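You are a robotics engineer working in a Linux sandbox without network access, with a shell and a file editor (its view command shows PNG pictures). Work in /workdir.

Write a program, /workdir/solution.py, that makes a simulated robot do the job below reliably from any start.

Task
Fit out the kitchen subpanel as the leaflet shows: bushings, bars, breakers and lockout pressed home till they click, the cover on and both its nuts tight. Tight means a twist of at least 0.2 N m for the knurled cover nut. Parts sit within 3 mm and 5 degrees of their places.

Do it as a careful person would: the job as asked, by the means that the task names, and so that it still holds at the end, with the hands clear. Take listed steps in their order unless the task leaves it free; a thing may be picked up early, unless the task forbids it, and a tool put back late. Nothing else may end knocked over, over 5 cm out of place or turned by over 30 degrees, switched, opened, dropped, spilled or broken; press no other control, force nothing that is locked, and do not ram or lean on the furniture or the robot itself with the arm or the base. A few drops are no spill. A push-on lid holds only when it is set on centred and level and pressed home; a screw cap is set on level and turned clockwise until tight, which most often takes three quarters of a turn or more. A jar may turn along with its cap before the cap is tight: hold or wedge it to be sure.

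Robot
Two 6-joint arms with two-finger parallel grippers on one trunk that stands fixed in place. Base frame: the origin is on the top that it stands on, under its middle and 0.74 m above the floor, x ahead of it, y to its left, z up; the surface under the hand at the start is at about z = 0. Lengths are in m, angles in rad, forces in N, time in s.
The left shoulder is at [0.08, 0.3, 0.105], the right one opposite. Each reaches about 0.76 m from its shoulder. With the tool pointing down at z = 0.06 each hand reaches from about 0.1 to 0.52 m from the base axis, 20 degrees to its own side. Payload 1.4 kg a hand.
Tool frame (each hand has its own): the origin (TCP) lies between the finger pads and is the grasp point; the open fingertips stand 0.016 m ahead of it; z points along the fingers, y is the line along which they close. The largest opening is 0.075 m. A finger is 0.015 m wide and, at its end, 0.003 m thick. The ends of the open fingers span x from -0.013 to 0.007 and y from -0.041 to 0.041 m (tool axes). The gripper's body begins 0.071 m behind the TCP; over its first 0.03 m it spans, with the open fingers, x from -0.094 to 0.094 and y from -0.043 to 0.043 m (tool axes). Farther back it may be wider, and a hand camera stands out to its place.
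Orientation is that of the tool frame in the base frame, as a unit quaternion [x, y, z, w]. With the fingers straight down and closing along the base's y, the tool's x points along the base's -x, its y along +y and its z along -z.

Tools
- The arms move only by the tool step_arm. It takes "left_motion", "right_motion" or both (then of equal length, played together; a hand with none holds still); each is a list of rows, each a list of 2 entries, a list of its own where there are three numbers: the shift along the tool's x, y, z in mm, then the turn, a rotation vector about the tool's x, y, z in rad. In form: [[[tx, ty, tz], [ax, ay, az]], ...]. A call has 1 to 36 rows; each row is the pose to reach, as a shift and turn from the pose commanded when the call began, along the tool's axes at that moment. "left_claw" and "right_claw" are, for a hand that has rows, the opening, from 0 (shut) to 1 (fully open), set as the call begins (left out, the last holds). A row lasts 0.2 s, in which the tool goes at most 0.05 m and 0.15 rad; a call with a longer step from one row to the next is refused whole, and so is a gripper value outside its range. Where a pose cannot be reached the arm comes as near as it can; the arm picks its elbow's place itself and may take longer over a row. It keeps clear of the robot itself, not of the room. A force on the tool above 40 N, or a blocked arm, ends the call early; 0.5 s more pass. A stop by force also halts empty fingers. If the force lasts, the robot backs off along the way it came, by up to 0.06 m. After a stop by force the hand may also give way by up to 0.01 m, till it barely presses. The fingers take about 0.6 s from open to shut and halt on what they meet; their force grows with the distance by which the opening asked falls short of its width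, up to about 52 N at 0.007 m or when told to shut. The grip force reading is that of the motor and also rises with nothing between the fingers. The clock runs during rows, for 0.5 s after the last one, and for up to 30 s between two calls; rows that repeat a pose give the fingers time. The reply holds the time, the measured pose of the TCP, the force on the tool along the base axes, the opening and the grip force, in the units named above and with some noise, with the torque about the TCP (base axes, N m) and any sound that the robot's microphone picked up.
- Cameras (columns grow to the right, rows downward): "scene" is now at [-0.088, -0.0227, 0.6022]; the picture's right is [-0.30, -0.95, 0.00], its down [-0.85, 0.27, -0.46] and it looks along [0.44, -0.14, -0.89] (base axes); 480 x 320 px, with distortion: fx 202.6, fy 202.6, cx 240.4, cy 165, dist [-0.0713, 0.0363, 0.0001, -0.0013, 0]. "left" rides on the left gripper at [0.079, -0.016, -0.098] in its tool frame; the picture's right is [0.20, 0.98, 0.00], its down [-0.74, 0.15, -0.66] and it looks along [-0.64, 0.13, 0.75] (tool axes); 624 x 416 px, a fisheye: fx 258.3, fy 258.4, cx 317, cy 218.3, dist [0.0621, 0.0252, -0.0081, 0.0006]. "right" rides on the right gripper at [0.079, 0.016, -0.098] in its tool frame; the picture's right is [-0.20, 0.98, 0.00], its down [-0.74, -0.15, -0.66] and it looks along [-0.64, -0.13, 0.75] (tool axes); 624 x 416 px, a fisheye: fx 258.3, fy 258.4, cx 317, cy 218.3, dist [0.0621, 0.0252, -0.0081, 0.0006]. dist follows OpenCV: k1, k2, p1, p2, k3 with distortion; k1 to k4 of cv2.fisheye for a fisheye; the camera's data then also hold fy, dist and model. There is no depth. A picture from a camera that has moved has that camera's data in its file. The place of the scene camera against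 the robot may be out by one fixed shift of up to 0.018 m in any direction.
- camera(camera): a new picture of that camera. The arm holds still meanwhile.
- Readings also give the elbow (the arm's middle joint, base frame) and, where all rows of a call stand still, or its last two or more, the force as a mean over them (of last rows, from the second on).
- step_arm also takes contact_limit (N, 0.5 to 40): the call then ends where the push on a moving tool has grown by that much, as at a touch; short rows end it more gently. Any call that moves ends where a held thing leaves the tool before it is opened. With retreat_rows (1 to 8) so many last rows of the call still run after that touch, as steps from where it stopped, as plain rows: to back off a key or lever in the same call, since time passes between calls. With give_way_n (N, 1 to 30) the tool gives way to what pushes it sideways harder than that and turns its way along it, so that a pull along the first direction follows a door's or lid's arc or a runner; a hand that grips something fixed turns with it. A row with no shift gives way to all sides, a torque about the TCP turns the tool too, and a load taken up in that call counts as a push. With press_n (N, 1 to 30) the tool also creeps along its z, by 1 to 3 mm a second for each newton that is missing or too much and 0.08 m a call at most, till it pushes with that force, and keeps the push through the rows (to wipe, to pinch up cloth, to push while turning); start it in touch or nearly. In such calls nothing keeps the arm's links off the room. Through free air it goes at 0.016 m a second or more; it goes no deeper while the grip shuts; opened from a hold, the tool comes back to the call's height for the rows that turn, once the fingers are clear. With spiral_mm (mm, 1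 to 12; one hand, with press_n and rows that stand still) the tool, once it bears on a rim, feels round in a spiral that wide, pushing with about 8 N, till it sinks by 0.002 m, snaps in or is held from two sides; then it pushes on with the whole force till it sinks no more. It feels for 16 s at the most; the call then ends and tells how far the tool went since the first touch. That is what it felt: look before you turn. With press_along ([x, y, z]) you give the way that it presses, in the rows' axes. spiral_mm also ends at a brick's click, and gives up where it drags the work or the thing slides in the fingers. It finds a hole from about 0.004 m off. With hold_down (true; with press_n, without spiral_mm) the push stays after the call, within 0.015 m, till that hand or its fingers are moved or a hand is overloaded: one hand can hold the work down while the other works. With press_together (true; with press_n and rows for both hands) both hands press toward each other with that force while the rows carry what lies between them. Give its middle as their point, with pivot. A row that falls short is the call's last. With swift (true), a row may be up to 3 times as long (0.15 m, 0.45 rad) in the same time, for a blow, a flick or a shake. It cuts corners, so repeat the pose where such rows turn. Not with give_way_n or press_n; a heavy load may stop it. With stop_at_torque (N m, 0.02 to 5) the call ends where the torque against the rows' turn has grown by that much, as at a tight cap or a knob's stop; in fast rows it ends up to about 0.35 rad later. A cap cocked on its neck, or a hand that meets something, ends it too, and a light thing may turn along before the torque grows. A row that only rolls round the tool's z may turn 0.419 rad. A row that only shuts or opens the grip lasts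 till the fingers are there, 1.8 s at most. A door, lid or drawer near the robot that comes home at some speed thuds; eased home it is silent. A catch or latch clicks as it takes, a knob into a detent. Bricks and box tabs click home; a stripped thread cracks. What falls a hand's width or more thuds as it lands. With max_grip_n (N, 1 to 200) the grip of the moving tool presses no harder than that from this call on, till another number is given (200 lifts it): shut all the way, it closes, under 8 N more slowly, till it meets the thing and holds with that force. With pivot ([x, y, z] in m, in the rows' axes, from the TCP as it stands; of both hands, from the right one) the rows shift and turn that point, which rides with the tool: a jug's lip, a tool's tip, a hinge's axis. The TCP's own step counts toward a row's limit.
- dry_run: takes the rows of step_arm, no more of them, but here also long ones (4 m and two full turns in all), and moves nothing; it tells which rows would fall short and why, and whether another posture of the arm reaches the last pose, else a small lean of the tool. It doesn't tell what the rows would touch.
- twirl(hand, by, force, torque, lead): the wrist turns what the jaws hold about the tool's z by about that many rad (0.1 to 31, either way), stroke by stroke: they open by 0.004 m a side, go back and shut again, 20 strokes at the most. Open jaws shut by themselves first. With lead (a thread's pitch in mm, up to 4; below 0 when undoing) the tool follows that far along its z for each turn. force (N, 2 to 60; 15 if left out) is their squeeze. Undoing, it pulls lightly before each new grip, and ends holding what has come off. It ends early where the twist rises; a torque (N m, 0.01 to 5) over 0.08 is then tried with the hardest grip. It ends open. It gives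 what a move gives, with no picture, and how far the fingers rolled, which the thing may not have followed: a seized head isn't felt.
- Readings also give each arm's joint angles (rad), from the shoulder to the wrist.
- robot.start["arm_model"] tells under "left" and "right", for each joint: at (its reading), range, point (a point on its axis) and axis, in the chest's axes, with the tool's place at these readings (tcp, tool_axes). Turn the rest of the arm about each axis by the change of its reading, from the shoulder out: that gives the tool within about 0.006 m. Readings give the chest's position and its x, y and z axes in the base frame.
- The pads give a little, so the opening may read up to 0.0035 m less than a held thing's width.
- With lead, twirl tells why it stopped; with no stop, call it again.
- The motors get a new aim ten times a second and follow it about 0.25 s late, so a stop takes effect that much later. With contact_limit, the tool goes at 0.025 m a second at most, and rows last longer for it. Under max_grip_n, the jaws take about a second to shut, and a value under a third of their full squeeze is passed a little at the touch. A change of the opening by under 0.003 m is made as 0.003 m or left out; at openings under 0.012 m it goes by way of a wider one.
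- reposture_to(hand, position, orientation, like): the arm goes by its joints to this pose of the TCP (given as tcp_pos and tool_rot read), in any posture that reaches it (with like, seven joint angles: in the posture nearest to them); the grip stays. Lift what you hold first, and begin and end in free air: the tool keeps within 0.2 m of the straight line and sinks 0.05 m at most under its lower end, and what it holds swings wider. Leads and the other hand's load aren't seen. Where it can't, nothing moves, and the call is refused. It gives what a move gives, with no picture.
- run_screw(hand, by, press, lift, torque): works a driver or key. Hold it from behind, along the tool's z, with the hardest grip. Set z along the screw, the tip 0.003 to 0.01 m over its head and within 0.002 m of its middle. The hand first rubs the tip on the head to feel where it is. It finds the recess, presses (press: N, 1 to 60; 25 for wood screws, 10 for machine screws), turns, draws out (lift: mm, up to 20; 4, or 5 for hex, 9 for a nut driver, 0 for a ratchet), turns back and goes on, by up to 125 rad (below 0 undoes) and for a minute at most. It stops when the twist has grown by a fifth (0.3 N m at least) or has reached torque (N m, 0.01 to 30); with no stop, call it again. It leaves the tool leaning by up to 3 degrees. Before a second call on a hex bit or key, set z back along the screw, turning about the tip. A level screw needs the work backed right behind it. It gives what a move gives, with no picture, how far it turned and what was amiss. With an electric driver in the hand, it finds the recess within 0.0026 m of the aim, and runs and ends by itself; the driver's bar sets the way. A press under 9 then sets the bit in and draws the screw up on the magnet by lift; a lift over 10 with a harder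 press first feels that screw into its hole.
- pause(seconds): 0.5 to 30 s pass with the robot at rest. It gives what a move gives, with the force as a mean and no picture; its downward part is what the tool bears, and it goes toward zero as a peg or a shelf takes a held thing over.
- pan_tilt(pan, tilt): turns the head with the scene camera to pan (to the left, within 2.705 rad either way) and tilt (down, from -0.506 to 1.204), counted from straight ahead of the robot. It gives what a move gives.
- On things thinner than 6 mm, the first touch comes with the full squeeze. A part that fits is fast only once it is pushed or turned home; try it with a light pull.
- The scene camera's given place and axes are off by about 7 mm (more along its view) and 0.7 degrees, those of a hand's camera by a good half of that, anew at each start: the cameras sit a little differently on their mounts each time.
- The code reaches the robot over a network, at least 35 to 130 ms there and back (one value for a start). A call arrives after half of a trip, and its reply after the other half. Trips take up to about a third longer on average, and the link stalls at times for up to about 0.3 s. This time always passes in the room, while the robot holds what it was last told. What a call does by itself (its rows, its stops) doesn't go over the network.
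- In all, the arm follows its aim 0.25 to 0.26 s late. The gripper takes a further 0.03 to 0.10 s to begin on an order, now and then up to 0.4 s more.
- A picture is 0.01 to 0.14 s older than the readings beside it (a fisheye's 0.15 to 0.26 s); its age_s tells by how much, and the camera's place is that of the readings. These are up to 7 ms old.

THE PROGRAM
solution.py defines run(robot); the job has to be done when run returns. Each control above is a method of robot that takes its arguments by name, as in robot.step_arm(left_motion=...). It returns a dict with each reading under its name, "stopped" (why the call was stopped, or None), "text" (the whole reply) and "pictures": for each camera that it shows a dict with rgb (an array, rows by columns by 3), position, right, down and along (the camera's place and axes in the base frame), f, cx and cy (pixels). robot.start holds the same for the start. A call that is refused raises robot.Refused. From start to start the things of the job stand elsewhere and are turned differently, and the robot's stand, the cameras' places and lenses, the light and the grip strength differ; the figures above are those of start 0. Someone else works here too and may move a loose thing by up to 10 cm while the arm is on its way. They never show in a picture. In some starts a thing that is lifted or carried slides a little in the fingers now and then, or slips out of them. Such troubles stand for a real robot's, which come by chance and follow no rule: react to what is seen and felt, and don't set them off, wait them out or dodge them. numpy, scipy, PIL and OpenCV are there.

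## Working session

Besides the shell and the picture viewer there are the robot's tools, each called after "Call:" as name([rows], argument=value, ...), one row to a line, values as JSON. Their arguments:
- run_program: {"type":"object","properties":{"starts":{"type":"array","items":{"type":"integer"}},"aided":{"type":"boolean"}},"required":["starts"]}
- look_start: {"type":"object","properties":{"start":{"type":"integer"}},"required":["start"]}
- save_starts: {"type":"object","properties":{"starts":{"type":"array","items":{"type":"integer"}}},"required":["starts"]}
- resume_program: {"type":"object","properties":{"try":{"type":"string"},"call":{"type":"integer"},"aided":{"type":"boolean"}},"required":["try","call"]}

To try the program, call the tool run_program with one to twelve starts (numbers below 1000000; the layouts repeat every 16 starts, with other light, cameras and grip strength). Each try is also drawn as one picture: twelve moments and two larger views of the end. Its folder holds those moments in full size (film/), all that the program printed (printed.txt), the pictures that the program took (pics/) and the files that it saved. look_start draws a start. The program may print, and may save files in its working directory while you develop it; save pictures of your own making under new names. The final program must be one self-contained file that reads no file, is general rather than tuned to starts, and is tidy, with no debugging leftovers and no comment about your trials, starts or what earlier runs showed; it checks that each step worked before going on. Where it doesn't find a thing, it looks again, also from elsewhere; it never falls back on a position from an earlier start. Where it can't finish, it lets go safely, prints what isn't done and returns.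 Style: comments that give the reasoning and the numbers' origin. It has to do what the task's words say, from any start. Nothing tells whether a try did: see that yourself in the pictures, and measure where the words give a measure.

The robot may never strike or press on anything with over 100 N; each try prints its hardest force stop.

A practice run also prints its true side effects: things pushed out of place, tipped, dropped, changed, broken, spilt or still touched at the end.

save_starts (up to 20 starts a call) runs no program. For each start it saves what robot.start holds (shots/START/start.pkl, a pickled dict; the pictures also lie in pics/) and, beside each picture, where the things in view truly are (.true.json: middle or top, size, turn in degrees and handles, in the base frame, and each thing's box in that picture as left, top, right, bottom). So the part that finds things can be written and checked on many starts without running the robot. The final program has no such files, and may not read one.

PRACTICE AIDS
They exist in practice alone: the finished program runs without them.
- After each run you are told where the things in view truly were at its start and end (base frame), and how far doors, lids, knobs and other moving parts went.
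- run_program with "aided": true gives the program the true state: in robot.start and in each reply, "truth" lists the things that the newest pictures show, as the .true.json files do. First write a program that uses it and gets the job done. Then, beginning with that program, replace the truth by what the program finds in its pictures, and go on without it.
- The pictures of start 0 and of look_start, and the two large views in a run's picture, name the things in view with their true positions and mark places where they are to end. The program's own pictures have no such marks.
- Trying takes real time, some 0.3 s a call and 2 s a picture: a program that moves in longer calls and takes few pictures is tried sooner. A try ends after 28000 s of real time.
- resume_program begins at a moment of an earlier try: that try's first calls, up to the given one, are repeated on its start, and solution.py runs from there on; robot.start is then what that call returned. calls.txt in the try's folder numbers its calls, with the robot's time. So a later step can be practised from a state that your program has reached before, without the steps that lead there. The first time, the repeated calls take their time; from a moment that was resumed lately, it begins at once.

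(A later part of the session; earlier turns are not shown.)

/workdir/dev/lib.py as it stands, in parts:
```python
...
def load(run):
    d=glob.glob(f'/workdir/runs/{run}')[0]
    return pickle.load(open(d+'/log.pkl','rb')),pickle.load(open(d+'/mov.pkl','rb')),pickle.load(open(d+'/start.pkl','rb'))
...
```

Call:
run_program(starts=[332,333,334,335,336,337,338,339,340,341,342,343])

```text
start 332: the program ran to its end; ended at 1501 s after 829 calls; force stops 0; side effects: none; picture: runs/060_start332/film.png
truly, at the start (base frame, m): subpanel cover middle [0.273, 0.156, 0.015], turned -92.0 degrees; cable bushing middle [0.212, -0.356, 0.011], turned -84.0 degrees; cable bushing middle [0.167, -0.427, 0.011], turned -66.0 degrees; cable bushing middle [0.121, -0.5, 0.011], turned -59.0 degrees; cable bushing middle [0.297, -0.642, 0.011], turned -66.0 degrees; white neutral bar middle [0.428, 0.112, 0.011], turned -74.0 degrees; green ground bar middle [0.448, 0.22, 0.011], turned -57.0 degrees; wide main breaker middle [0.434, -0.409, 0.034], turned -96.0 degrees; yellow topped breaker middle [0.325, -0.534, 0.034], turned -101.0 degrees; blue topped breaker middle [0.335, -0.421, 0.034], turned -74.0 degrees; white topped breaker middle [0.513, -0.577, 0.034], turned -76.0 degrees; yellow topped breaker middle [0.444, -0.49, 0.034], turned -98.0 degrees; yellow topped breaker middle [0.356, -0.59, 0.034], turned -92.0 degrees; blue topped breaker middle [0.336, -0.484, 0.034], turned -87.0 degrees; knurled cover nut middle [0.432, 0.025, 0.007], turned -81.0 degrees; knurled cover nut middle [0.677, 0.02, 0.007], turned -124.0 degrees
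truly, at the end (base frame, m): subpanel cover middle [0.331, -0.201, 0.077], turned -90.0 degrees; wide main breaker middle [0.375, -0.116, 0.054], turned -90.0 degrees; yellow topped breaker middle [0.375, -0.158, 0.054], turned -90.0 degrees; blue topped breaker middle [0.375, -0.298, 0.054], turned -90.0 degrees; white topped breaker middle [0.375, -0.214, 0.054], turned -90.0 degrees; yellow topped breaker middle [0.375, -0.27, 0.054], turned -90.0 degrees; yellow topped breaker middle [0.375, -0.242, 0.054], turned -90.0 degrees; blue topped breaker middle [0.375, -0.186, 0.054], turned -90.0 degrees; knurled cover nut middle [0.3, -0.081, 0.072], turned 171.0 degrees; knurled cover nut middle [0.3, -0.319, 0.072], turned 33.0 degrees; handle lockout middle [0.365, -0.116, 0.086], turned -90.0 degrees
All parts are in, the cover is on, both nuts are tight and the lockout is on.

start 333: the program ran to its end; ended at 1582 s after 961 calls; force stops 1, the hardest at 44 N; side effects: none; picture: runs/060_start333/film.png
truly, at the start (base frame, m): subpanel cover middle [0.268, 0.164, 0.015], turned -99.0 degrees; cable bushing middle [0.196, -0.365, 0.011], turned -93.0 degrees; cable bushing middle [0.198, -0.465, 0.011], turned -55.0 degrees; cable bushing middle [0.178, -0.518, 0.011], turned -90.0 degrees; cable bushing middle [0.196, -0.596, 0.011], turned -124.0 degrees; white neutral bar middle [0.549, 0.016, 0.011], turned -68.0 degrees; green ground bar middle [0.52, 0.129, 0.011], turned -95.0 degrees; wide main breaker middle [0.435, -0.398, 0.034], turned -72.0 degrees; yellow topped breaker middle [0.332, -0.543, 0.034], turned -77.0 degrees; blue topped breaker middle [0.31, -0.38, 0.034], turned -86.0 degrees; white topped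 breaker middle [0.549, -0.561, 0.034], turned -89.0 degrees; yellow topped breaker middle [0.422, -0.482, 0.034], turned -106.0 degrees; yellow topped breaker middle [0.413, -0.613, 0.034], turned -83.0 degrees; blue topped breaker middle [0.318, -0.474, 0.034], turned -100.0 degrees; knurled cover nut middle [0.428, 0.12, 0.007], turned -56.0 degrees; knurled cover nut middle [0.62, 0.009, 0.007], turned -82.0 degrees
truly, at the end (base frame, m): subpanel cover middle [0.331, -0.201, 0.077], turned -90.0 degrees; wide main breaker middle [0.375, -0.116, 0.054], turned -90.0 degrees; yellow topped breaker middle [0.375, -0.242, 0.054], turned -90.0 degrees; blue topped breaker middle [0.375, -0.186, 0.054], turned -90.0 degrees; white topped breaker middle [0.375, -0.214, 0.054], turned -89.0 degrees; yellow topped breaker middle [0.375, -0.158, 0.054], turned -90.0 degrees; yellow topped breaker middle [0.375, -0.27, 0.054], turned -89.0 degrees; blue topped breaker middle [0.375, -0.298, 0.054], turned -90.0 degrees; knurled cover nut middle [0.3, -0.081, 0.072], turned -74.0 degrees; knurled cover nut middle [0.3, -0.319, 0.072], turned -86.0 degrees; handle lockout middle [0.365, -0.116, 0.086], turned 90.0 degrees
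All parts are in, the cover is on, both nuts are tight and the lockout is on.

start 334: the program ran to its end; ended at 1575 s after 824 calls; force stops 0; side effects: none; picture: runs/060_start334/film.png
truly, at the start (base frame, m): subpanel cover middle [0.331, 0.175, 0.015], turned -102.0 degrees; cable bushing middle [0.151, -0.306, 0.011], turned -120.0 degrees; cable bushing middle [0.292, -0.385, 0.011], turned -117.0 degrees; cable bushing middle [0.19, -0.494, 0.011], turned -109.0 degrees; cable bushing middle [0.243, -0.551, 0.011], turned -110.0 degrees; white neutral bar middle [0.486, 0.052, 0.011], turned -91.0 degrees; green ground bar middle [0.539, 0.159, 0.011], turned -125.0 degrees; wide main breaker middle [0.47, -0.326, 0.034], turned -88.0 degrees; yellow topped breaker middle [0.317, -0.531, 0.034], turned -84.0 degrees; blue topped breaker middle [0.378, -0.411, 0.034], turned -104.0 degrees; white topped breaker middle [0.447, -0.598, 0.034], turned -103.0 degrees; yellow topped breaker middle [0.439, -0.496, 0.034], turned -76.0 degrees; yellow topped breaker middle [0.35, -0.606, 0.034], turned -117.0 degrees; blue topped breaker middle [0.341, -0.465, 0.034], turned -96.0 degrees; knurled cover nut middle [0.619, 0.015, 0.007], turned -67.0 degrees; knurled cover nut middle [0.531, 0.04, 0.007], turned -117.0 degrees
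truly, at the end (base frame, m): subpanel cover middle [0.331, -0.2, 0.077], turned -90.0 degrees; wide main breaker middle [0.375, -0.116, 0.054], turned -90.0 degrees; yellow topped breaker middle [0.375, -0.27, 0.054], turned -90.0 degrees; blue topped breaker middle [0.375, -0.186, 0.054], turned -89.0 degrees; white topped breaker middle [0.375, -0.214, 0.054], turned -90.0 degrees; yellow topped breaker middle [0.375, -0.242, 0.054], turned -90.0 degrees; yellow topped breaker middle [0.375, -0.158, 0.054], turned -90.0 degrees; blue topped breaker middle [0.375, -0.298, 0.054], turned -90.0 degrees; knurled cover nut middle [0.3, -0.319, 0.072], turned 91.0 degrees; knurled cover nut middle [0.3, -0.081, 0.072], turned -91.0 degrees; handle lockout middle [0.365, -0.116, 0.086], turned 90.0 degrees
All parts are in, the cover is on, both nuts are tight and the lockout is on.

start 335: the program ran to its end; ended at 2045 s after 899 calls; force stops 0; side effects: none; picture: runs/060_start335/film.png
truly, at the start (base frame, m): subpanel cover middle [0.318, 0.161, 0.015], turned -78.0 degrees; cable bushing middle [0.143, -0.36, 0.011], turned -103.0 degrees; cable bushing middle [0.153, -0.461, 0.011], turned -69.0 degrees; cable bushing middle [0.233, -0.448, 0.011], turned -88.0 degrees; cable bushing middle [0.223, -0.611, 0.011], turned -104.0 degrees; white neutral bar middle [0.525, 0.014, 0.011], turned -116.0 degrees; green ground bar middle [0.475, 0.071, 0.011], turned -92.0 degrees; wide main breaker middle [0.428, -0.409, 0.034], turned -70.0 degrees; yellow topped breaker middle [0.334, -0.532, 0.034], turned -82.0 degrees; blue topped breaker middle [0.311, -0.395, 0.034], turned -99.0 degrees; white topped breaker middle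 [0.502, -0.579, 0.034], turned -94.0 degrees; yellow topped breaker middle [0.452, -0.532, 0.034], turned -89.0 degrees; yellow topped breaker middle [0.338, -0.636, 0.034], turned -72.0 degrees; blue topped breaker middle [0.323, -0.478, 0.034], turned -91.0 degrees; knurled cover nut middle [0.443, -0.093, 0.007], turned -86.0 degrees; knurled cover nut middle [0.602, 0.071, 0.007], turned -116.0 degrees
truly, at the end (base frame, m): subpanel cover middle [0.33, -0.201, 0.077], turned -90.0 degrees; wide main breaker middle [0.375, -0.116, 0.054], turned -90.0 degrees; yellow topped breaker middle [0.375, -0.158, 0.054], turned -90.0 degrees; blue topped breaker middle [0.375, -0.186, 0.054], turned -90.0 degrees; white topped breaker middle [0.375, -0.214, 0.054], turned -91.0 degrees; yellow topped breaker middle [0.375, -0.27, 0.054], turned -90.0 degrees; yellow topped breaker middle [0.375, -0.242, 0.054], turned -90.0 degrees; blue topped breaker middle [0.375, -0.298, 0.054], turned -90.0 degrees; knurled cover nut middle [0.3, -0.319, 0.072], turned 164.0 degrees; knurled cover nut middle [0.3, -0.081, 0.072], turned -104.0 degrees; handle lockout middle [0.365, -0.116, 0.086], turned 90.0 degrees
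All parts are in, the cover is on, both nuts are tight and the lockout is on.

start 336: the program ran to its end; ended at 1476 s after 799 calls; force stops 0; side effects: none; picture: runs/060_start336/film.png
truly, at the start (base frame, m): subpanel cover middle [0.284, 0.178, 0.015], turned -111.0 degrees; cable bushing middle [0.182, -0.287, 0.011], turned -65.0 degrees; cable bushing middle [0.152, -0.374, 0.011], turned -94.0 degrees; cable bushing middle [0.175, -0.453, 0.011], turned -76.0 degrees; cable bushing middle [0.244, -0.588, 0.011], turned -120.0 degrees; white neutral bar middle [0.464, 0.069, 0.011], turned -77.0 degrees; green ground bar middle [0.568, 0.144, 0.011], turned -119.0 degrees; wide main breaker middle [0.425, -0.367, 0.034], turned -106.0 degrees; yellow topped breaker middle [0.326, -0.487, 0.034], turned -91.0 degrees; blue topped breaker middle [0.315, -0.335, 0.034], turned -105.0 degrees; white topped breaker middle [0.501, -0.511, 0.034], turned -99.0 degrees; yellow topped breaker middle [0.453, -0.45, 0.034], turned -99.0 degrees; yellow topped breaker middle [0.432, -0.569, 0.034], turned -78.0 degrees; blue topped breaker middle [0.314, -0.416, 0.034], turned -86.0 degrees; knurled cover nut middle [0.58, 0.051, 0.007], turned -98.0 degrees; knurled cover nut middle [0.652, 0.069, 0.007], turned -125.0 degrees
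truly, at the end (base frame, m): subpanel cover middle [0.33, -0.151, 0.077], turned -90.0 degrees; wide main breaker middle [0.375, -0.066, 0.054], turned -90.0 degrees; yellow topped breaker middle [0.375, -0.192, 0.054], turned -90.0 degrees; blue topped breaker middle [0.375, -0.136, 0.054], turned -90.0 degrees; white topped breaker middle [0.375, -0.164, 0.054], turned -90.0 degrees; yellow topped breaker middle [0.375, -0.108, 0.054], turned -90.0 degrees; yellow topped breaker middle [0.375, -0.22, 0.054], turned -90.0 degrees; blue topped breaker middle [0.375, -0.248, 0.054], turned -90.0 degrees; knurled cover nut middle [0.3, -0.269, 0.072], turned 153.0 degrees; knurled cover nut middle [0.3, -0.031, 0.072], turned 95.0 degrees; handle lockout middle [0.365, -0.066, 0.086], turned 90.0 degrees
All parts are in, the cover is on, both nuts are tight and the lockout is on.

start 337: the program ran to its end; ended at 1621 s after 851 calls; force stops 0; side effects: none; picture: runs/060_start337/film.png
truly, at the start (base frame, m): subpanel cover middle [0.309, 0.168, 0.015], turned -99.0 degrees; cable bushing middle [0.132, -0.349, 0.011], turned -78.0 degrees; cable bushing middle [0.258, -0.471, 0.011], turned -60.0 degrees; cable bushing middle [0.174, -0.457, 0.011], turned -54.0 degrees; cable bushing middle [0.147, -0.527, 0.011], turned -93.0 degrees; white neutral bar middle [0.551, 0.0, 0.011], turned -91.0 degrees; green ground bar middle [0.516, 0.121, 0.011], turned -68.0 degrees; wide main breaker middle [0.429, -0.396, 0.034], turned -102.0 degrees; yellow topped breaker middle [0.31, -0.532, 0.034], turned -92.0 degrees; blue topped breaker middle [0.32, -0.402, 0.034], turned -79.0 degrees; white topped breaker middle [0.428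, -0.597, 0.034], turned -86.0 degrees; yellow topped breaker middle [0.437, -0.485, 0.034], turned -92.0 degrees; yellow topped breaker middle [0.331, -0.624, 0.034], turned -77.0 degrees; blue topped breaker middle [0.344, -0.474, 0.034], turned -97.0 degrees; knurled cover nut middle [0.591, 0.021, 0.007], turned -58.0 degrees; knurled cover nut middle [0.58, 0.113, 0.007], turned -110.0 degrees
truly, at the end (base frame, m): subpanel cover middle [0.33, -0.201, 0.077], turned -90.0 degrees; wide main breaker middle [0.375, -0.116, 0.054], turned -90.0 degrees; yellow topped breaker middle [0.375, -0.242, 0.054], turned -90.0 degrees; blue topped breaker middle [0.375, -0.298, 0.054], turned -90.0 degrees; white topped breaker middle [0.375, -0.214, 0.054], turned -90.0 degrees; yellow topped breaker middle [0.375, -0.158, 0.054], turned -90.0 degrees; yellow topped breaker middle [0.375, -0.27, 0.054], turned -90.0 degrees; blue topped breaker middle [0.375, -0.186, 0.054], turned -90.0 degrees; knurled cover nut middle [0.3, -0.319, 0.072], turned -63.0 degrees; knurled cover nut middle [0.3, -0.081, 0.072], turned 112.0 degrees; handle lockout middle [0.365, -0.116, 0.086], turned 90.0 degrees
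All parts are in, the cover is on, both nuts are tight and the lockout is on.

start 338: the program ran to its end; ended at 1628 s after 837 calls; force stops 0; side effects: none; picture: runs/060_start338/film.png
truly, at the start (base frame, m): subpanel cover middle [0.315, 0.158, 0.015], turned -81.0 degrees; cable bushing middle [0.197, -0.277, 0.011], turned -120.0 degrees; cable bushing middle [0.182, -0.394, 0.011], turned -117.0 degrees; cable bushing middle [0.221, -0.474, 0.011], turned -79.0 degrees; cable bushing middle [0.15, -0.52, 0.011], turned -103.0 degrees; white neutral bar middle [0.498, 0.04, 0.011], turned -95.0 degrees; green ground bar middle [0.554, 0.035, 0.011], turned -121.0 degrees; wide main breaker middle [0.425, -0.422, 0.034], turned -105.0 degrees; yellow topped breaker middle [0.343, -0.551, 0.034], turned -90.0 degrees; blue topped breaker middle [0.32, -0.422, 0.034], turned -100.0 degrees; white topped breaker middle [0.46, -0.59, 0.034], turned -117.0 degrees; yellow topped breaker middle [0.487, -0.496, 0.034], turned -104.0 degrees; yellow topped breaker middle [0.358, -0.624, 0.034], turned -91.0 degrees; blue topped breaker middle [0.343, -0.492, 0.034], turned -100.0 degrees; knurled cover nut middle [0.474, -0.07, 0.007], turned -80.0 degrees; knurled cover nut middle [0.582, 0.106, 0.007], turned -76.0 degrees
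truly, at the end (base frame, m): subpanel cover middle [0.331, -0.2, 0.077], turned -90.0 degrees; wide main breaker middle [0.375, -0.116, 0.054], turned -90.0 degrees; yellow topped breaker middle [0.375, -0.158, 0.054], turned -90.0 degrees; blue topped breaker middle [0.375, -0.186, 0.054], turned -89.0 degrees; white topped breaker middle [0.375, -0.214, 0.054], turned -90.0 degrees; yellow topped breaker middle [0.375, -0.27, 0.054], turned -90.0 degrees; yellow topped breaker middle [0.375, -0.242, 0.054], turned -90.0 degrees; blue topped breaker middle [0.375, -0.298, 0.054], turned -90.0 degrees; knurled cover nut middle [0.3, -0.319, 0.072], turned -75.0 degrees; knurled cover nut middle [0.3, -0.081, 0.072], turned -68.0 degrees; handle lockout middle [0.365, -0.116, 0.086], turned 90.0 degrees
All parts are in, the cover is on, both nuts are tight and the lockout is on.

start 339: the program ran to its end; ended at 1551 s after 834 calls; force stops 1, the hardest at 42 N; side effects: none; picture: runs/060_start339/film.png
truly, at the start (base frame, m): subpanel cover middle [0.279, 0.16, 0.015], turned -79.0 degrees; cable bushing middle [0.199, -0.358, 0.011], turned -83.0 degrees; cable bushing middle [0.172, -0.46, 0.011], turned -80.0 degrees; cable bushing middle [0.241, -0.462, 0.011], turned -70.0 degrees; cable bushing middle [0.17, -0.535, 0.011], turned -72.0 degrees; white neutral bar middle [0.456, -0.031, 0.011], turned -124.0 degrees; green ground bar middle [0.46, 0.202, 0.011], turned -90.0 degrees; wide main breaker middle [0.471, -0.376, 0.034], turned -97.0 degrees; yellow topped breaker middle [0.323, -0.524, 0.034], turned -87.0 degrees; blue topped breaker middle [0.351, -0.394, 0.034], turned -115.0 degrees; white topped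 breaker middle [0.418, -0.603, 0.034], turned -129.0 degrees; yellow topped breaker middle [0.476, -0.479, 0.034], turned -66.0 degrees; yellow topped breaker middle [0.322, -0.596, 0.034], turned -89.0 degrees; blue topped breaker middle [0.338, -0.449, 0.034], turned -91.0 degrees; knurled cover nut middle [0.554, 0.054, 0.007], turned -120.0 degrees; knurled cover nut middle [0.649, 0.005, 0.007], turned -60.0 degrees
truly, at the end (base frame, m): subpanel cover middle [0.33, -0.2, 0.077], turned -90.0 degrees; wide main breaker middle [0.375, -0.116, 0.054], turned -90.0 degrees; yellow topped breaker middle [0.375, -0.158, 0.054], turned -90.0 degrees; blue topped breaker middle [0.375, -0.186, 0.054], turned -89.0 degrees; white topped breaker middle [0.375, -0.214, 0.054], turned -90.0 degrees; yellow topped breaker middle [0.375, -0.27, 0.054], turned -89.0 degrees; yellow topped breaker middle [0.375, -0.242, 0.054], turned -90.0 degrees; blue topped breaker middle [0.375, -0.298, 0.054], turned -91.0 degrees; knurled cover nut middle [0.3, -0.081, 0.072], turned -73.0 degrees; knurled cover nut middle [0.3, -0.319, 0.072], turned -75.0 degrees; handle lockout middle [0.365, -0.116, 0.086], turned -90.0 degrees
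All parts are in, the cover is on, both nuts are tight and the lockout is on.

start 340: the program ran to its end; ended at 1448 s after 764 calls; force stops 0; side effects: none; picture: runs/060_start340/film.png
truly, at the start (base frame, m): subpanel cover middle [0.322, 0.167, 0.015], turned -79.0 degrees; cable bushing middle [0.264, -0.354, 0.011], turned -123.0 degrees; cable bushing middle [0.198, -0.455, 0.011], turned -104.0 degrees; cable bushing middle [0.138, -0.484, 0.011], turned -109.0 degrees; cable bushing middle [0.115, -0.579, 0.011], turned -109.0 degrees; white neutral bar middle [0.568, -0.056, 0.011], turned -92.0 degrees; green ground bar middle [0.55, 0.124, 0.011], turned -116.0 degrees; wide main breaker middle [0.429, -0.431, 0.034], turned -101.0 degrees; yellow topped breaker middle [0.323, -0.54, 0.034], turned -94.0 degrees; blue topped breaker middle [0.32, -0.414, 0.034], turned -83.0 degrees; white topped breaker middle [0.427, -0.581, 0.034], turned -110.0 degrees; yellow topped breaker middle [0.426, -0.517, 0.034], turned -101.0 degrees; yellow topped breaker middle [0.327, -0.596, 0.034], turned -86.0 degrees; blue topped breaker middle [0.314, -0.484, 0.034], turned -69.0 degrees; knurled cover nut middle [0.6, 0.038, 0.007], turned -62.0 degrees; knurled cover nut middle [0.675, 0.028, 0.007], turned -54.0 degrees
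truly, at the end (base frame, m): subpanel cover middle [0.33, -0.201, 0.077], turned -90.0 degrees; wide main breaker middle [0.375, -0.116, 0.054], turned -90.0 degrees; yellow topped breaker middle [0.375, -0.242, 0.054], turned -90.0 degrees; blue topped breaker middle [0.375, -0.186, 0.054], turned -91.0 degrees; white topped breaker middle [0.375, -0.214, 0.054], turned -90.0 degrees; yellow topped breaker middle [0.375, -0.158, 0.054], turned -90.0 degrees; yellow topped breaker middle [0.375, -0.27, 0.054], turned -90.0 degrees; blue topped breaker middle [0.375, -0.298, 0.054], turned -90.0 degrees; knurled cover nut middle [0.3, -0.081, 0.072], turned -20.0 degrees; knurled cover nut middle [0.3, -0.319, 0.072], turned -93.0 degrees; handle lockout middle [0.365, -0.116, 0.086], turned -90.0 degrees
All parts are in, the cover is on, both nuts are tight and the lockout is on.

start 341: the program ran to its end; ended at 1779 s after 891 calls; force stops 0; side effects: none; picture: runs/060_start341/film.png
truly, at the start (base frame, m): subpanel cover middle [0.28, 0.171, 0.015], turned -75.0 degrees; cable bushing middle [0.219, -0.399, 0.011], turned -111.0 degrees; cable bushing middle [0.23, -0.47, 0.011], turned -58.0 degrees; cable bushing middle [0.153, -0.475, 0.011], turned -101.0 degrees; cable bushing middle [0.251, -0.619, 0.011], turned -96.0 degrees; white neutral bar middle [0.537, 0.033, 0.011], turned -79.0 degrees; green ground bar middle [0.553, 0.131, 0.011], turned -83.0 degrees; wide main breaker middle [0.421, -0.405, 0.034], turned -101.0 degrees; yellow topped breaker middle [0.311, -0.535, 0.034], turned -98.0 degrees; blue topped breaker middle [0.314, -0.417, 0.034], turned -92.0 degrees; white topped breaker middle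 [0.473, -0.602, 0.034], turned -65.0 degrees; yellow topped breaker middle [0.431, -0.519, 0.034], turned -80.0 degrees; yellow topped breaker middle [0.374, -0.63, 0.034], turned -108.0 degrees; blue topped breaker middle [0.335, -0.485, 0.034], turned -95.0 degrees; knurled cover nut middle [0.448, 0.11, 0.007], turned -95.0 degrees; knurled cover nut middle [0.664, 0.026, 0.007], turned -89.0 degrees
truly, at the end (base frame, m): subpanel cover middle [0.33, -0.201, 0.077], turned -90.0 degrees; wide main breaker middle [0.375, -0.116, 0.054], turned -91.0 degrees; yellow topped breaker middle [0.375, -0.158, 0.054], turned -90.0 degrees; blue topped breaker middle [0.375, -0.186, 0.054], turned -90.0 degrees; white topped breaker middle [0.375, -0.214, 0.054], turned -90.0 degrees; yellow topped breaker middle [0.375, -0.242, 0.054], turned -90.0 degrees; yellow topped breaker middle [0.375, -0.27, 0.054], turned -90.0 degrees; blue topped breaker middle [0.375, -0.298, 0.054], turned -90.0 degrees; knurled cover nut middle [0.3, -0.081, 0.072], turned -115.0 degrees; knurled cover nut middle [0.3, -0.319, 0.072], turned 87.0 degrees; handle lockout middle [0.365, -0.116, 0.086], turned 90.0 degrees
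All parts are in, the cover is on, both nuts are tight and the lockout is on.

start 342: the program ran to its end; ended at 1270 s after 685 calls; force stops 0; side effects: none; picture: runs/060_start342/film.png
truly, at the start (base frame, m): subpanel cover middle [0.214, -0.046, 0.015], turned -114.0 degrees; cable bushing middle [0.225, -0.486, 0.011], turned -91.0 degrees; cable bushing middle [0.181, -0.55, 0.011], turned -91.0 degrees; cable bushing middle [0.144, -0.624, 0.011], turned -125.0 degrees; cable bushing middle [0.222, -0.72, 0.011], turned -72.0 degrees; white neutral bar middle [0.537, -0.105, 0.011], turned -87.0 degrees; green ground bar middle [0.424, 0.114, 0.011], turned -73.0 degrees; wide main breaker middle [0.425, -0.501, 0.034], turned -102.0 degrees; yellow topped breaker middle [0.327, -0.629, 0.034], turned -87.0 degrees; blue topped breaker middle [0.321, -0.517, 0.034], turned -89.0 degrees; white topped breaker middle [0.423, -0.717, 0.034], turned -101.0 degrees; yellow topped breaker middle [0.424, -0.614, 0.034], turned -97.0 degrees; yellow topped breaker middle [0.316, -0.683, 0.034], turned -91.0 degrees; blue topped breaker middle [0.332, -0.567, 0.034], turned -88.0 degrees; knurled cover nut middle [0.456, -0.164, 0.007], turned -78.0 degrees; knurled cover nut middle [0.596, -0.024, 0.007], turned -129.0 degrees
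truly, at the end (base frame, m): subpanel cover middle [0.33, -0.301, 0.077], turned -90.0 degrees; cable bushing middle [0.262, -0.33, 0.018], turned -77.0 degrees; cable bushing middle [0.262, -0.27, 0.018], turned -59.0 degrees; cable bushing middle [0.262, -0.39, 0.018], turned 121.0 degrees; white neutral bar middle [0.3, -0.248, 0.031], turned -90.0 degrees; green ground bar middle [0.3, -0.352, 0.031], turned 89.0 degrees; wide main breaker middle [0.375, -0.216, 0.054], turned -90.0 degrees; yellow topped breaker middle [0.375, -0.258, 0.054], turned -90.0 degrees; blue topped breaker middle [0.375, -0.286, 0.054], turned -90.0 degrees; white topped breaker middle [0.375, -0.314, 0.054], turned -90.0 degrees; yellow topped breaker middle [0.375, -0.37, 0.054], turned -89.0 degrees; yellow topped breaker middle [0.375, -0.342, 0.054], turned -90.0 degrees; blue topped breaker middle [0.375, -0.398, 0.054], turned -90.0 degrees; knurled cover nut middle [0.3, -0.181, 0.072], turned -50.0 degrees; knurled cover nut middle [0.3, -0.419, 0.072], turned -124.0 degrees; handle lockout middle [0.365, -0.216, 0.086], turned 89.0 degrees
All parts are in, the cover is on, both nuts are tight and the lockout is on.

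start 343: the program ran to its end; ended at 1390 s after 734 calls; force stops 0; side effects: none; picture: runs/060_start343/film.png
truly, at the start (base frame, m): subpanel cover middle [0.287, 0.161, 0.015], turned -79.0 degrees; cable bushing middle [0.187, -0.324, 0.011], turned -74.0 degrees; cable bushing middle [0.144, -0.463, 0.011], turned -127.0 degrees; cable bushing middle [0.209, -0.536, 0.011], turned -109.0 degrees; cable bushing middle [0.146, -0.598, 0.011], turned -80.0 degrees; white neutral bar middle [0.459, 0.027, 0.011], turned -112.0 degrees; green ground bar middle [0.537, 0.121, 0.011], turned -69.0 degrees; wide main breaker middle [0.453, -0.392, 0.034], turned -79.0 degrees; yellow topped breaker middle [0.336, -0.531, 0.034], turned -101.0 degrees; blue topped breaker middle [0.328, -0.377, 0.034], turned -58.0 degrees; white topped breaker middle [0.455, -0.598, 0.034], turned -87.0 degrees; yellow topped breaker middle [0.47, -0.458, 0.034], turned -87.0 degrees; yellow topped breaker middle [0.433, -0.53, 0.034], turned -83.0 degrees; blue topped breaker middle [0.376, -0.47, 0.034], turned -95.0 degrees; knurled cover nut middle [0.595, -0.028, 0.007], turned -122.0 degrees; knurled cover nut middle [0.572, 0.05, 0.007], turned -102.0 degrees
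truly, at the end (base frame, m): subpanel cover middle [0.331, -0.199, 0.077], turned -90.0 degrees; wide main breaker middle [0.375, -0.116, 0.054], turned -90.0 degrees; yellow topped breaker middle [0.375, -0.158, 0.054], turned -90.0 degrees; blue topped breaker middle [0.375, -0.298, 0.054], turned -90.0 degrees; white topped breaker middle [0.375, -0.214, 0.054], turned -90.0 degrees; yellow topped breaker middle [0.375, -0.27, 0.054], turned -90.0 degrees; yellow topped breaker middle [0.375, -0.242, 0.054], turned -90.0 degrees; blue topped breaker middle [0.375, -0.186, 0.054], turned -90.0 degrees; knurled cover nut middle [0.3, -0.319, 0.072], turned 35.0 degrees; knurled cover nut middle [0.3, -0.081, 0.072], turned -65.0 degrees; handle lockout middle [0.365, -0.116, 0.086], turned 90.0 degrees
All parts are in, the cover is on, both nuts are tight and the lockout is on.
```

```bash
cd /workdir; md5sum solution.py; ls runs/060_start333 runs/060_start333/film; ls runs/060_start333/pics | wc -l; cut -d' ' -f4- runs/060_start333/calls.txt | sort | uniq -c | sort -rn | head; head -c 700 runs/060_start333/pics/$(ls runs/060_start333/pics | grep json | sed -n 30p); cat dev/mont.py
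```

```text
d4e6d5d7b9844b7e21168432016632f0  solution.py
runs/060_start333:
calls.txt
film
film.png
pics
printed.txt
solution.py

runs/060_start333/film:
00_0s.png
01_52s.png
02_127s.png
03_187s.png
04_267s.png
05_369s.png
06_565s.png
07_772s.png
08_951s.png
09_1116s.png
10_1374s.png
11_1582s.png
274
    827 step_arm
    134 camera
{"position": [0.3579, -0.2227, 0.1973], "right": [-0.9849, 0.1611, 0.0635], "down": [0.1443, 0.5603, 0.8156], "along": [0.0958, 0.8124, -0.5751], "f": 258.3, "cx": 317.0, "cy": 218.3, "fy": 258.4, "dist": [0.0621, 0.0252, -0.0081, 0.0006], "model": "fisheye", "age_s": 0.215}"""mont.py RUNDIR cols scale name... : a sheet of a run's pictures in tmp/a.png"""
import sys, cv2, numpy as np, glob
d, cols, sc = sys.argv[1], int(sys.argv[2]), float(sys.argv[3])
ims = []
for n in sys.argv[4:]:
    f = glob.glob(f"{d}/pics/{int(n):03d}_*.png")[0]
    im = cv2.resize(cv2.imread(f), (int(624*sc), int(416*sc)), interpolation=cv2.INTER_AREA)
    cv2.putText(im, f.split('/')[-1][:-4], (4, 16), 0, 0.5, (0, 255, 255), 1)
    ims.append(im)
while len(ims) % cols: ims.append(ims[0]*0)
cv2.imwrite("/workdir/tmp/a.png", np.vstack([np.hstack(ims[i:i+cols]) for i in range(0, len(ims), cols)]))
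```

```bash
cd /workdir; cat > dev/inside.py <<'E'
"""inside.py RUN : per try, a late picture of the open box (bushings and bars), as one sheet"""
import sys, glob, json, cv2, numpy as np
BOX={0:(.33,-.15),6:(.33,-.30),10:(.28,-.15),11:(.33,-.15)}
ims=[]
for d in sorted(glob.glob(f'runs/{sys.argv[1]}_*')):
    s=int(d.split('start')[1]); bx,by=BOX.get(s%16,(.33,-.2))
    P=np.array([(bx-.068,by+y,.025) for y in (.09,.03,-.03,-.09)]+[(bx-.03,by+y,.035) for y in (.09,-.09)])
    best=None
    fs=sorted(glob.glob(d+'/pics/*_right.png'),key=lambda f:int(f.split('/')[-1].split('_')[0]))
    for k,f in enumerate(fs):
        c=json.load(open(f[:-3]+'json'))
        Q=(P-c['position'])@np.array([c['right'],c['down'],c['along']]).T
        if Q[:,2].min()<0.03: continue
        K=np.array([[c['f'],0,c['cx']],[0,c['fy'],c['cy']],[0,0,1.]])
        uv=cv2.fisheye.projectPoints(Q[None],np.zeros(3),np.zeros(3),K,np.array(c['dist']))[0][0]
        if uv.min()<5 or uv[:,0].max()>615 or uv[:,1].max()>400: continue
        im=cv2.imread(f); lo=np.maximum(uv.min(0)-45,0).astype(int); hi=(uv.max(0)+45).astype(int)
        cr=im[lo[1]:hi[1],lo[0]:hi[0]]; h=cv2.cvtColor(cr,cv2.COLOR_BGR2HSV)
        org=((h[...,0]<13)&(h[...,1]>150)&(h[...,2]>80)).astype('u1'); n,_,st,_=cv2.connectedComponentsWithStats(org)
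        blobs=sum(st[1:,4]>150); green=((abs(h[...,0].astype(int)-62)<18)&(h[...,1]>90)).sum()
        yel=((abs(h[...,0].astype(int)-23)<5)&(h[...,1]>170)).sum()
        if green>60 and blobs>=3:
            sc=(yel>30)*10+min(blobs,4)*2+k/60
            if best is None or sc>best[0]: best=(sc,f,im,(lo+hi)//2)
    if best is None: print('none',d); continue
    _,f,im,c=best
    x=int(np.clip(c[0]-190,0,624-380)); y=int(np.clip(c[1]-170,0,416-340))
    cr=im[y:y+340,x:x+380].copy(); cv2.putText(cr,f"{s} {f.split('/')[-1][:-10]}",(4,16),0,0.55,(0,255,255),1); ims.append(cr)
while len(ims)%4: ims.append(ims[0]*0)
cv2.imwrite(sys.argv[2],np.vstack([np.hstack(ims[i:i+4]) for i in range(0,len(ims),4)]))
E
python dev/inside.py 059 tmp/a.png; python dev/inside.py 060 tmp/b.png
```

```text
(no output)
```

View /workdir/tmp/a.png

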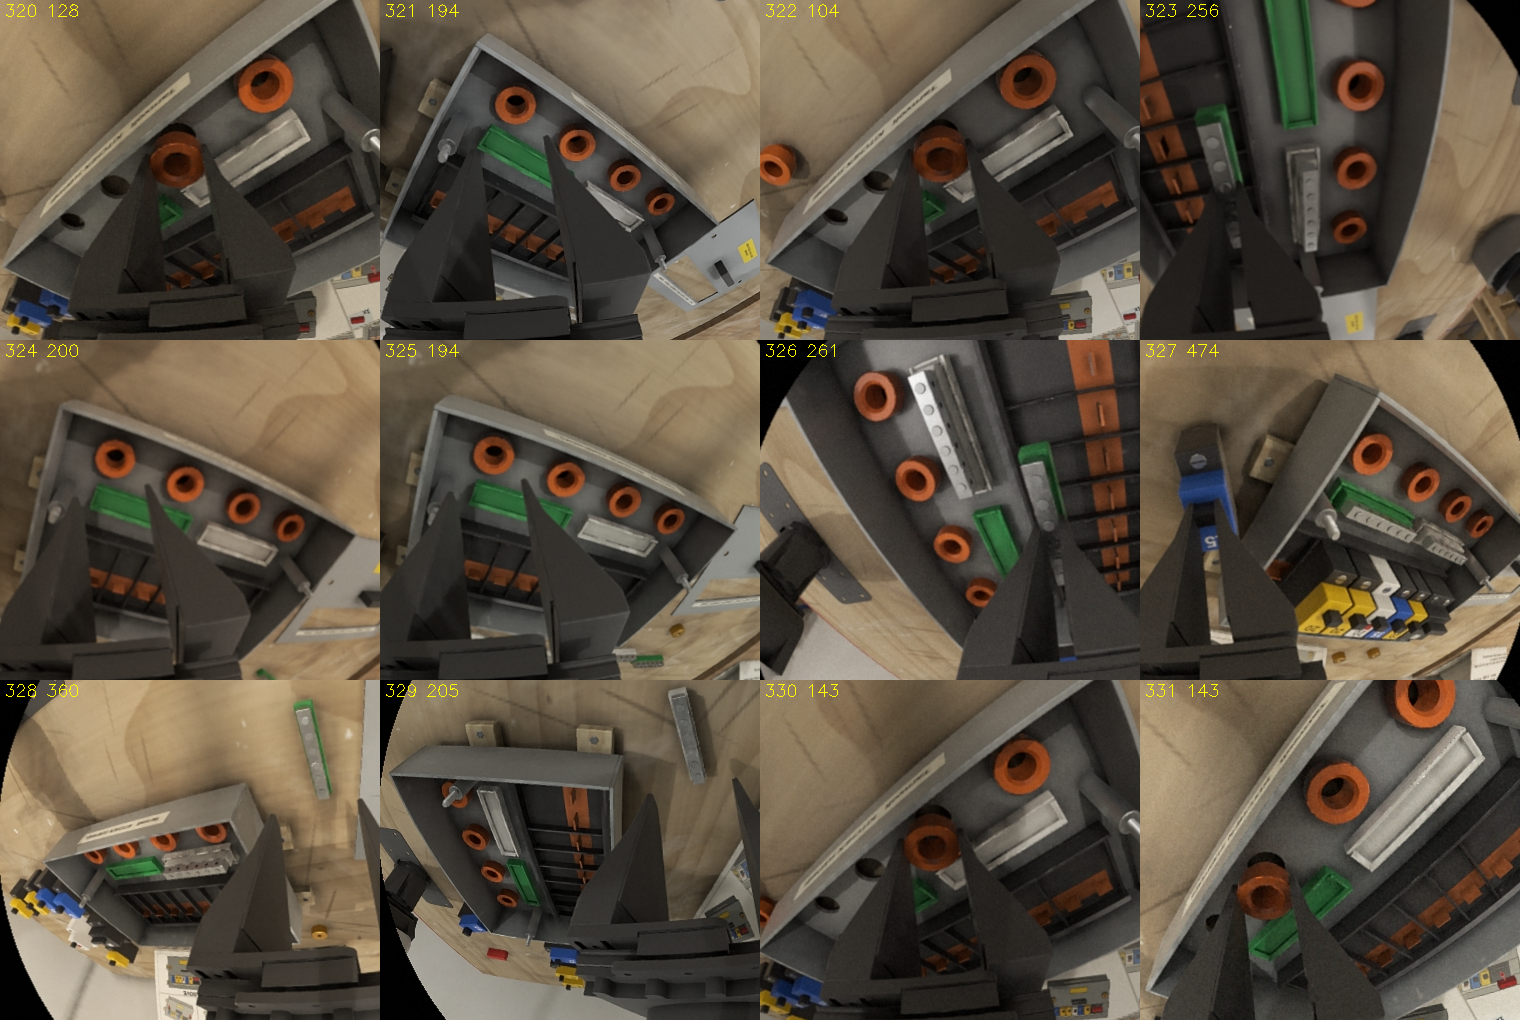

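View /workdir/tmp/b.png

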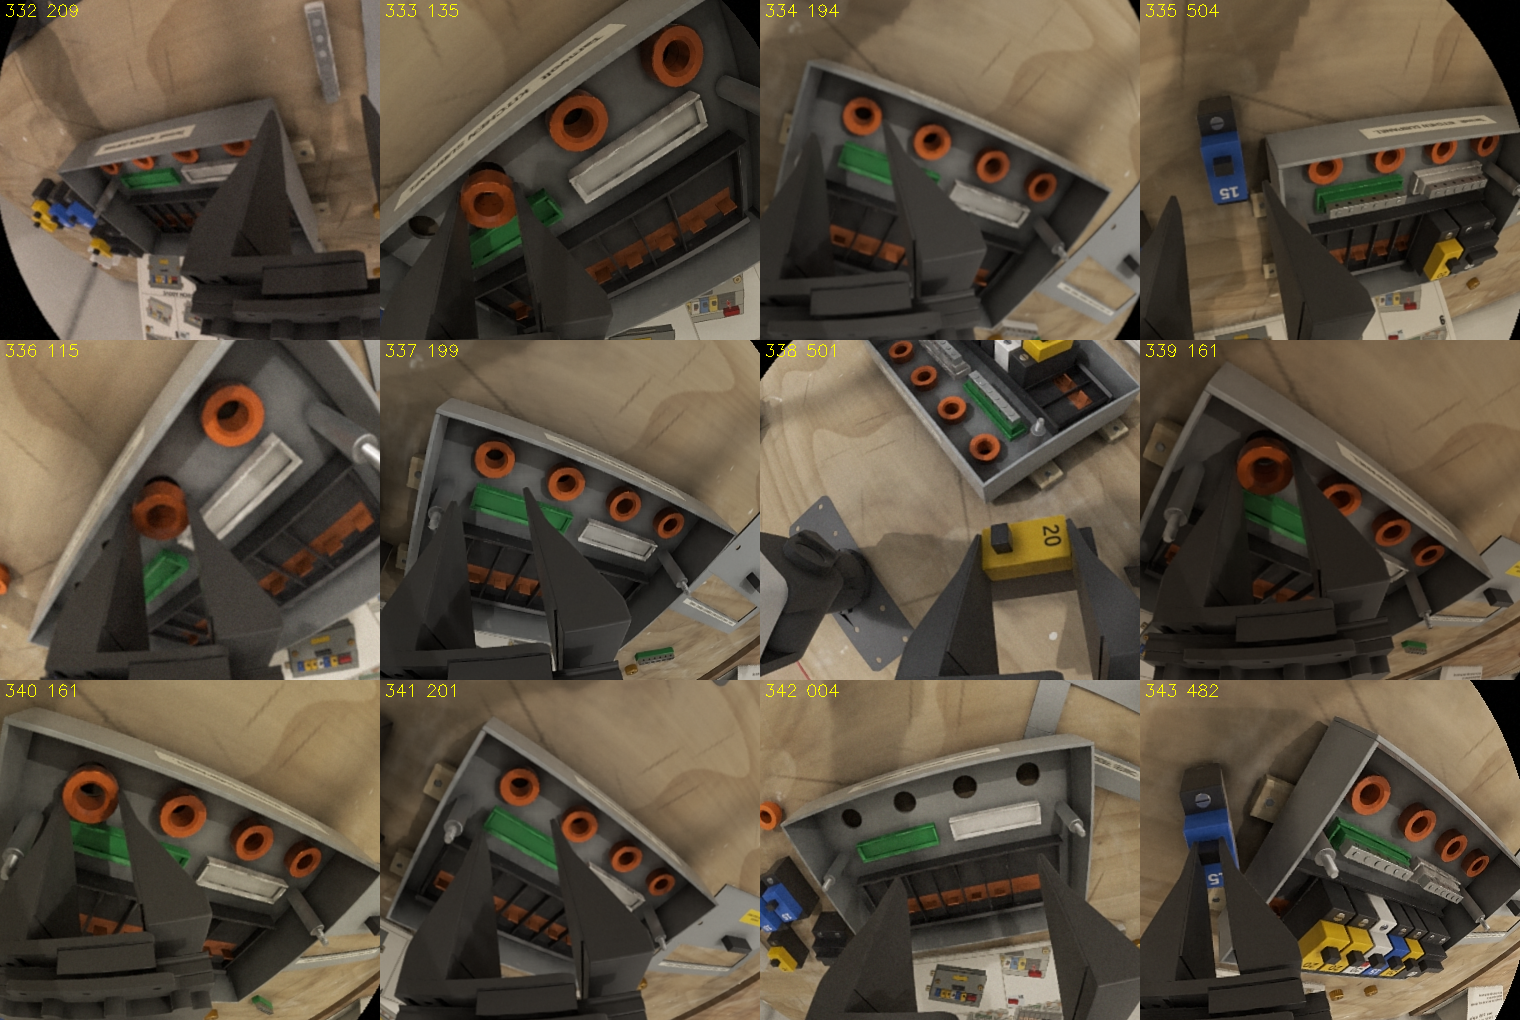

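```bash
cd /workdir; cat > dev/inside.py <<'E'
"""inside.py RUN OUT : per try, a late picture of the open box (bushings and bars), as one sheet"""
import sys, glob, json, cv2, numpy as np
BOX={0:(.33,-.15),6:(.33,-.30),10:(.28,-.15),11:(.33,-.15)}
ims=[]
for d in sorted(glob.glob(f'runs/{sys.argv[1]}_*')):
    s=int(d.split('start')[1]); bx,by=BOX.get(s%16,(.33,-.2))
    P=np.array([(bx-.068,by+y,.025) for y in (.09,.03,-.03,-.09)]+[(bx-.03,by+y,.035) for y in (.09,-.09)])
    fs=sorted(glob.glob(d+'/pics/*_right.png'),key=lambda f:int(f.split('/')[-1].split('_')[0]))
    cands=[]
    for k,f in enumerate(fs):
        c=json.load(open(f[:-3]+'json'))
        Q=(P-c['position'])@np.array([c['right'],c['down'],c['along']]).T
        if Q[:,2].min()<0.0: continue
        K=np.array([[c['f'],0,c['cx']],[0,c['fy'],c['cy']],[0,0,1.]])
        uv=cv2.fisheye.projectPoints(Q[None],np.zeros(3),np.zeros(3),K,np.array(c['dist']))[0][0]
        inside=((uv>0)&(uv<(624,416))).all(1).sum()
        if inside<4: continue
        im=cv2.imread(f); lo=np.clip(uv.min(0)-30,0,400).astype(int); hi=np.maximum((uv.max(0)+30).astype(int),lo+5)
        h=cv2.cvtColor(im[lo[1]:hi[1],lo[0]:hi[0]],cv2.COLOR_BGR2HSV)
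        org=((h[...,0]<13)&(h[...,1]>150)&(h[...,2]>70)).astype('u1'); n,_,st,_=cv2.connectedComponentsWithStats(org)
        blobs=sum(st[1:,4]>60); green=((abs(h[...,0].astype(int)-62)<18)&(h[...,1]>90)).sum()
        if green>60 and blobs>=2: cands.append((k,min(blobs,4),inside,f,(lo+hi)//2))
    last=max(c[0] for c in cands)
    k,_,_,f,c=max((c for c in cands if c[0]>last-22),key=lambda c:c[1]*2+c[2]+c[0]/30)
    im=cv2.imread(f)
    x=int(np.clip(c[0]-190,0,624-380)); y=int(np.clip(c[1]-170,0,416-340))
    cr=im[y:y+340,x:x+380].copy(); cv2.putText(cr,f"{s} {f.split('/')[-1][:-10]}",(4,16),0,0.55,(0,255,255),1); ims.append(cr)
while len(ims)%4: ims.append(ims[0]*0)
cv2.imwrite(sys.argv[2],np.vstack([np.hstack(ims[i:i+4]) for i in range(0,len(ims),4)]))
E
python dev/inside.py 059 tmp/a.png; python dev/inside.py 060 tmp/b.png
```

```text
(no output)
```

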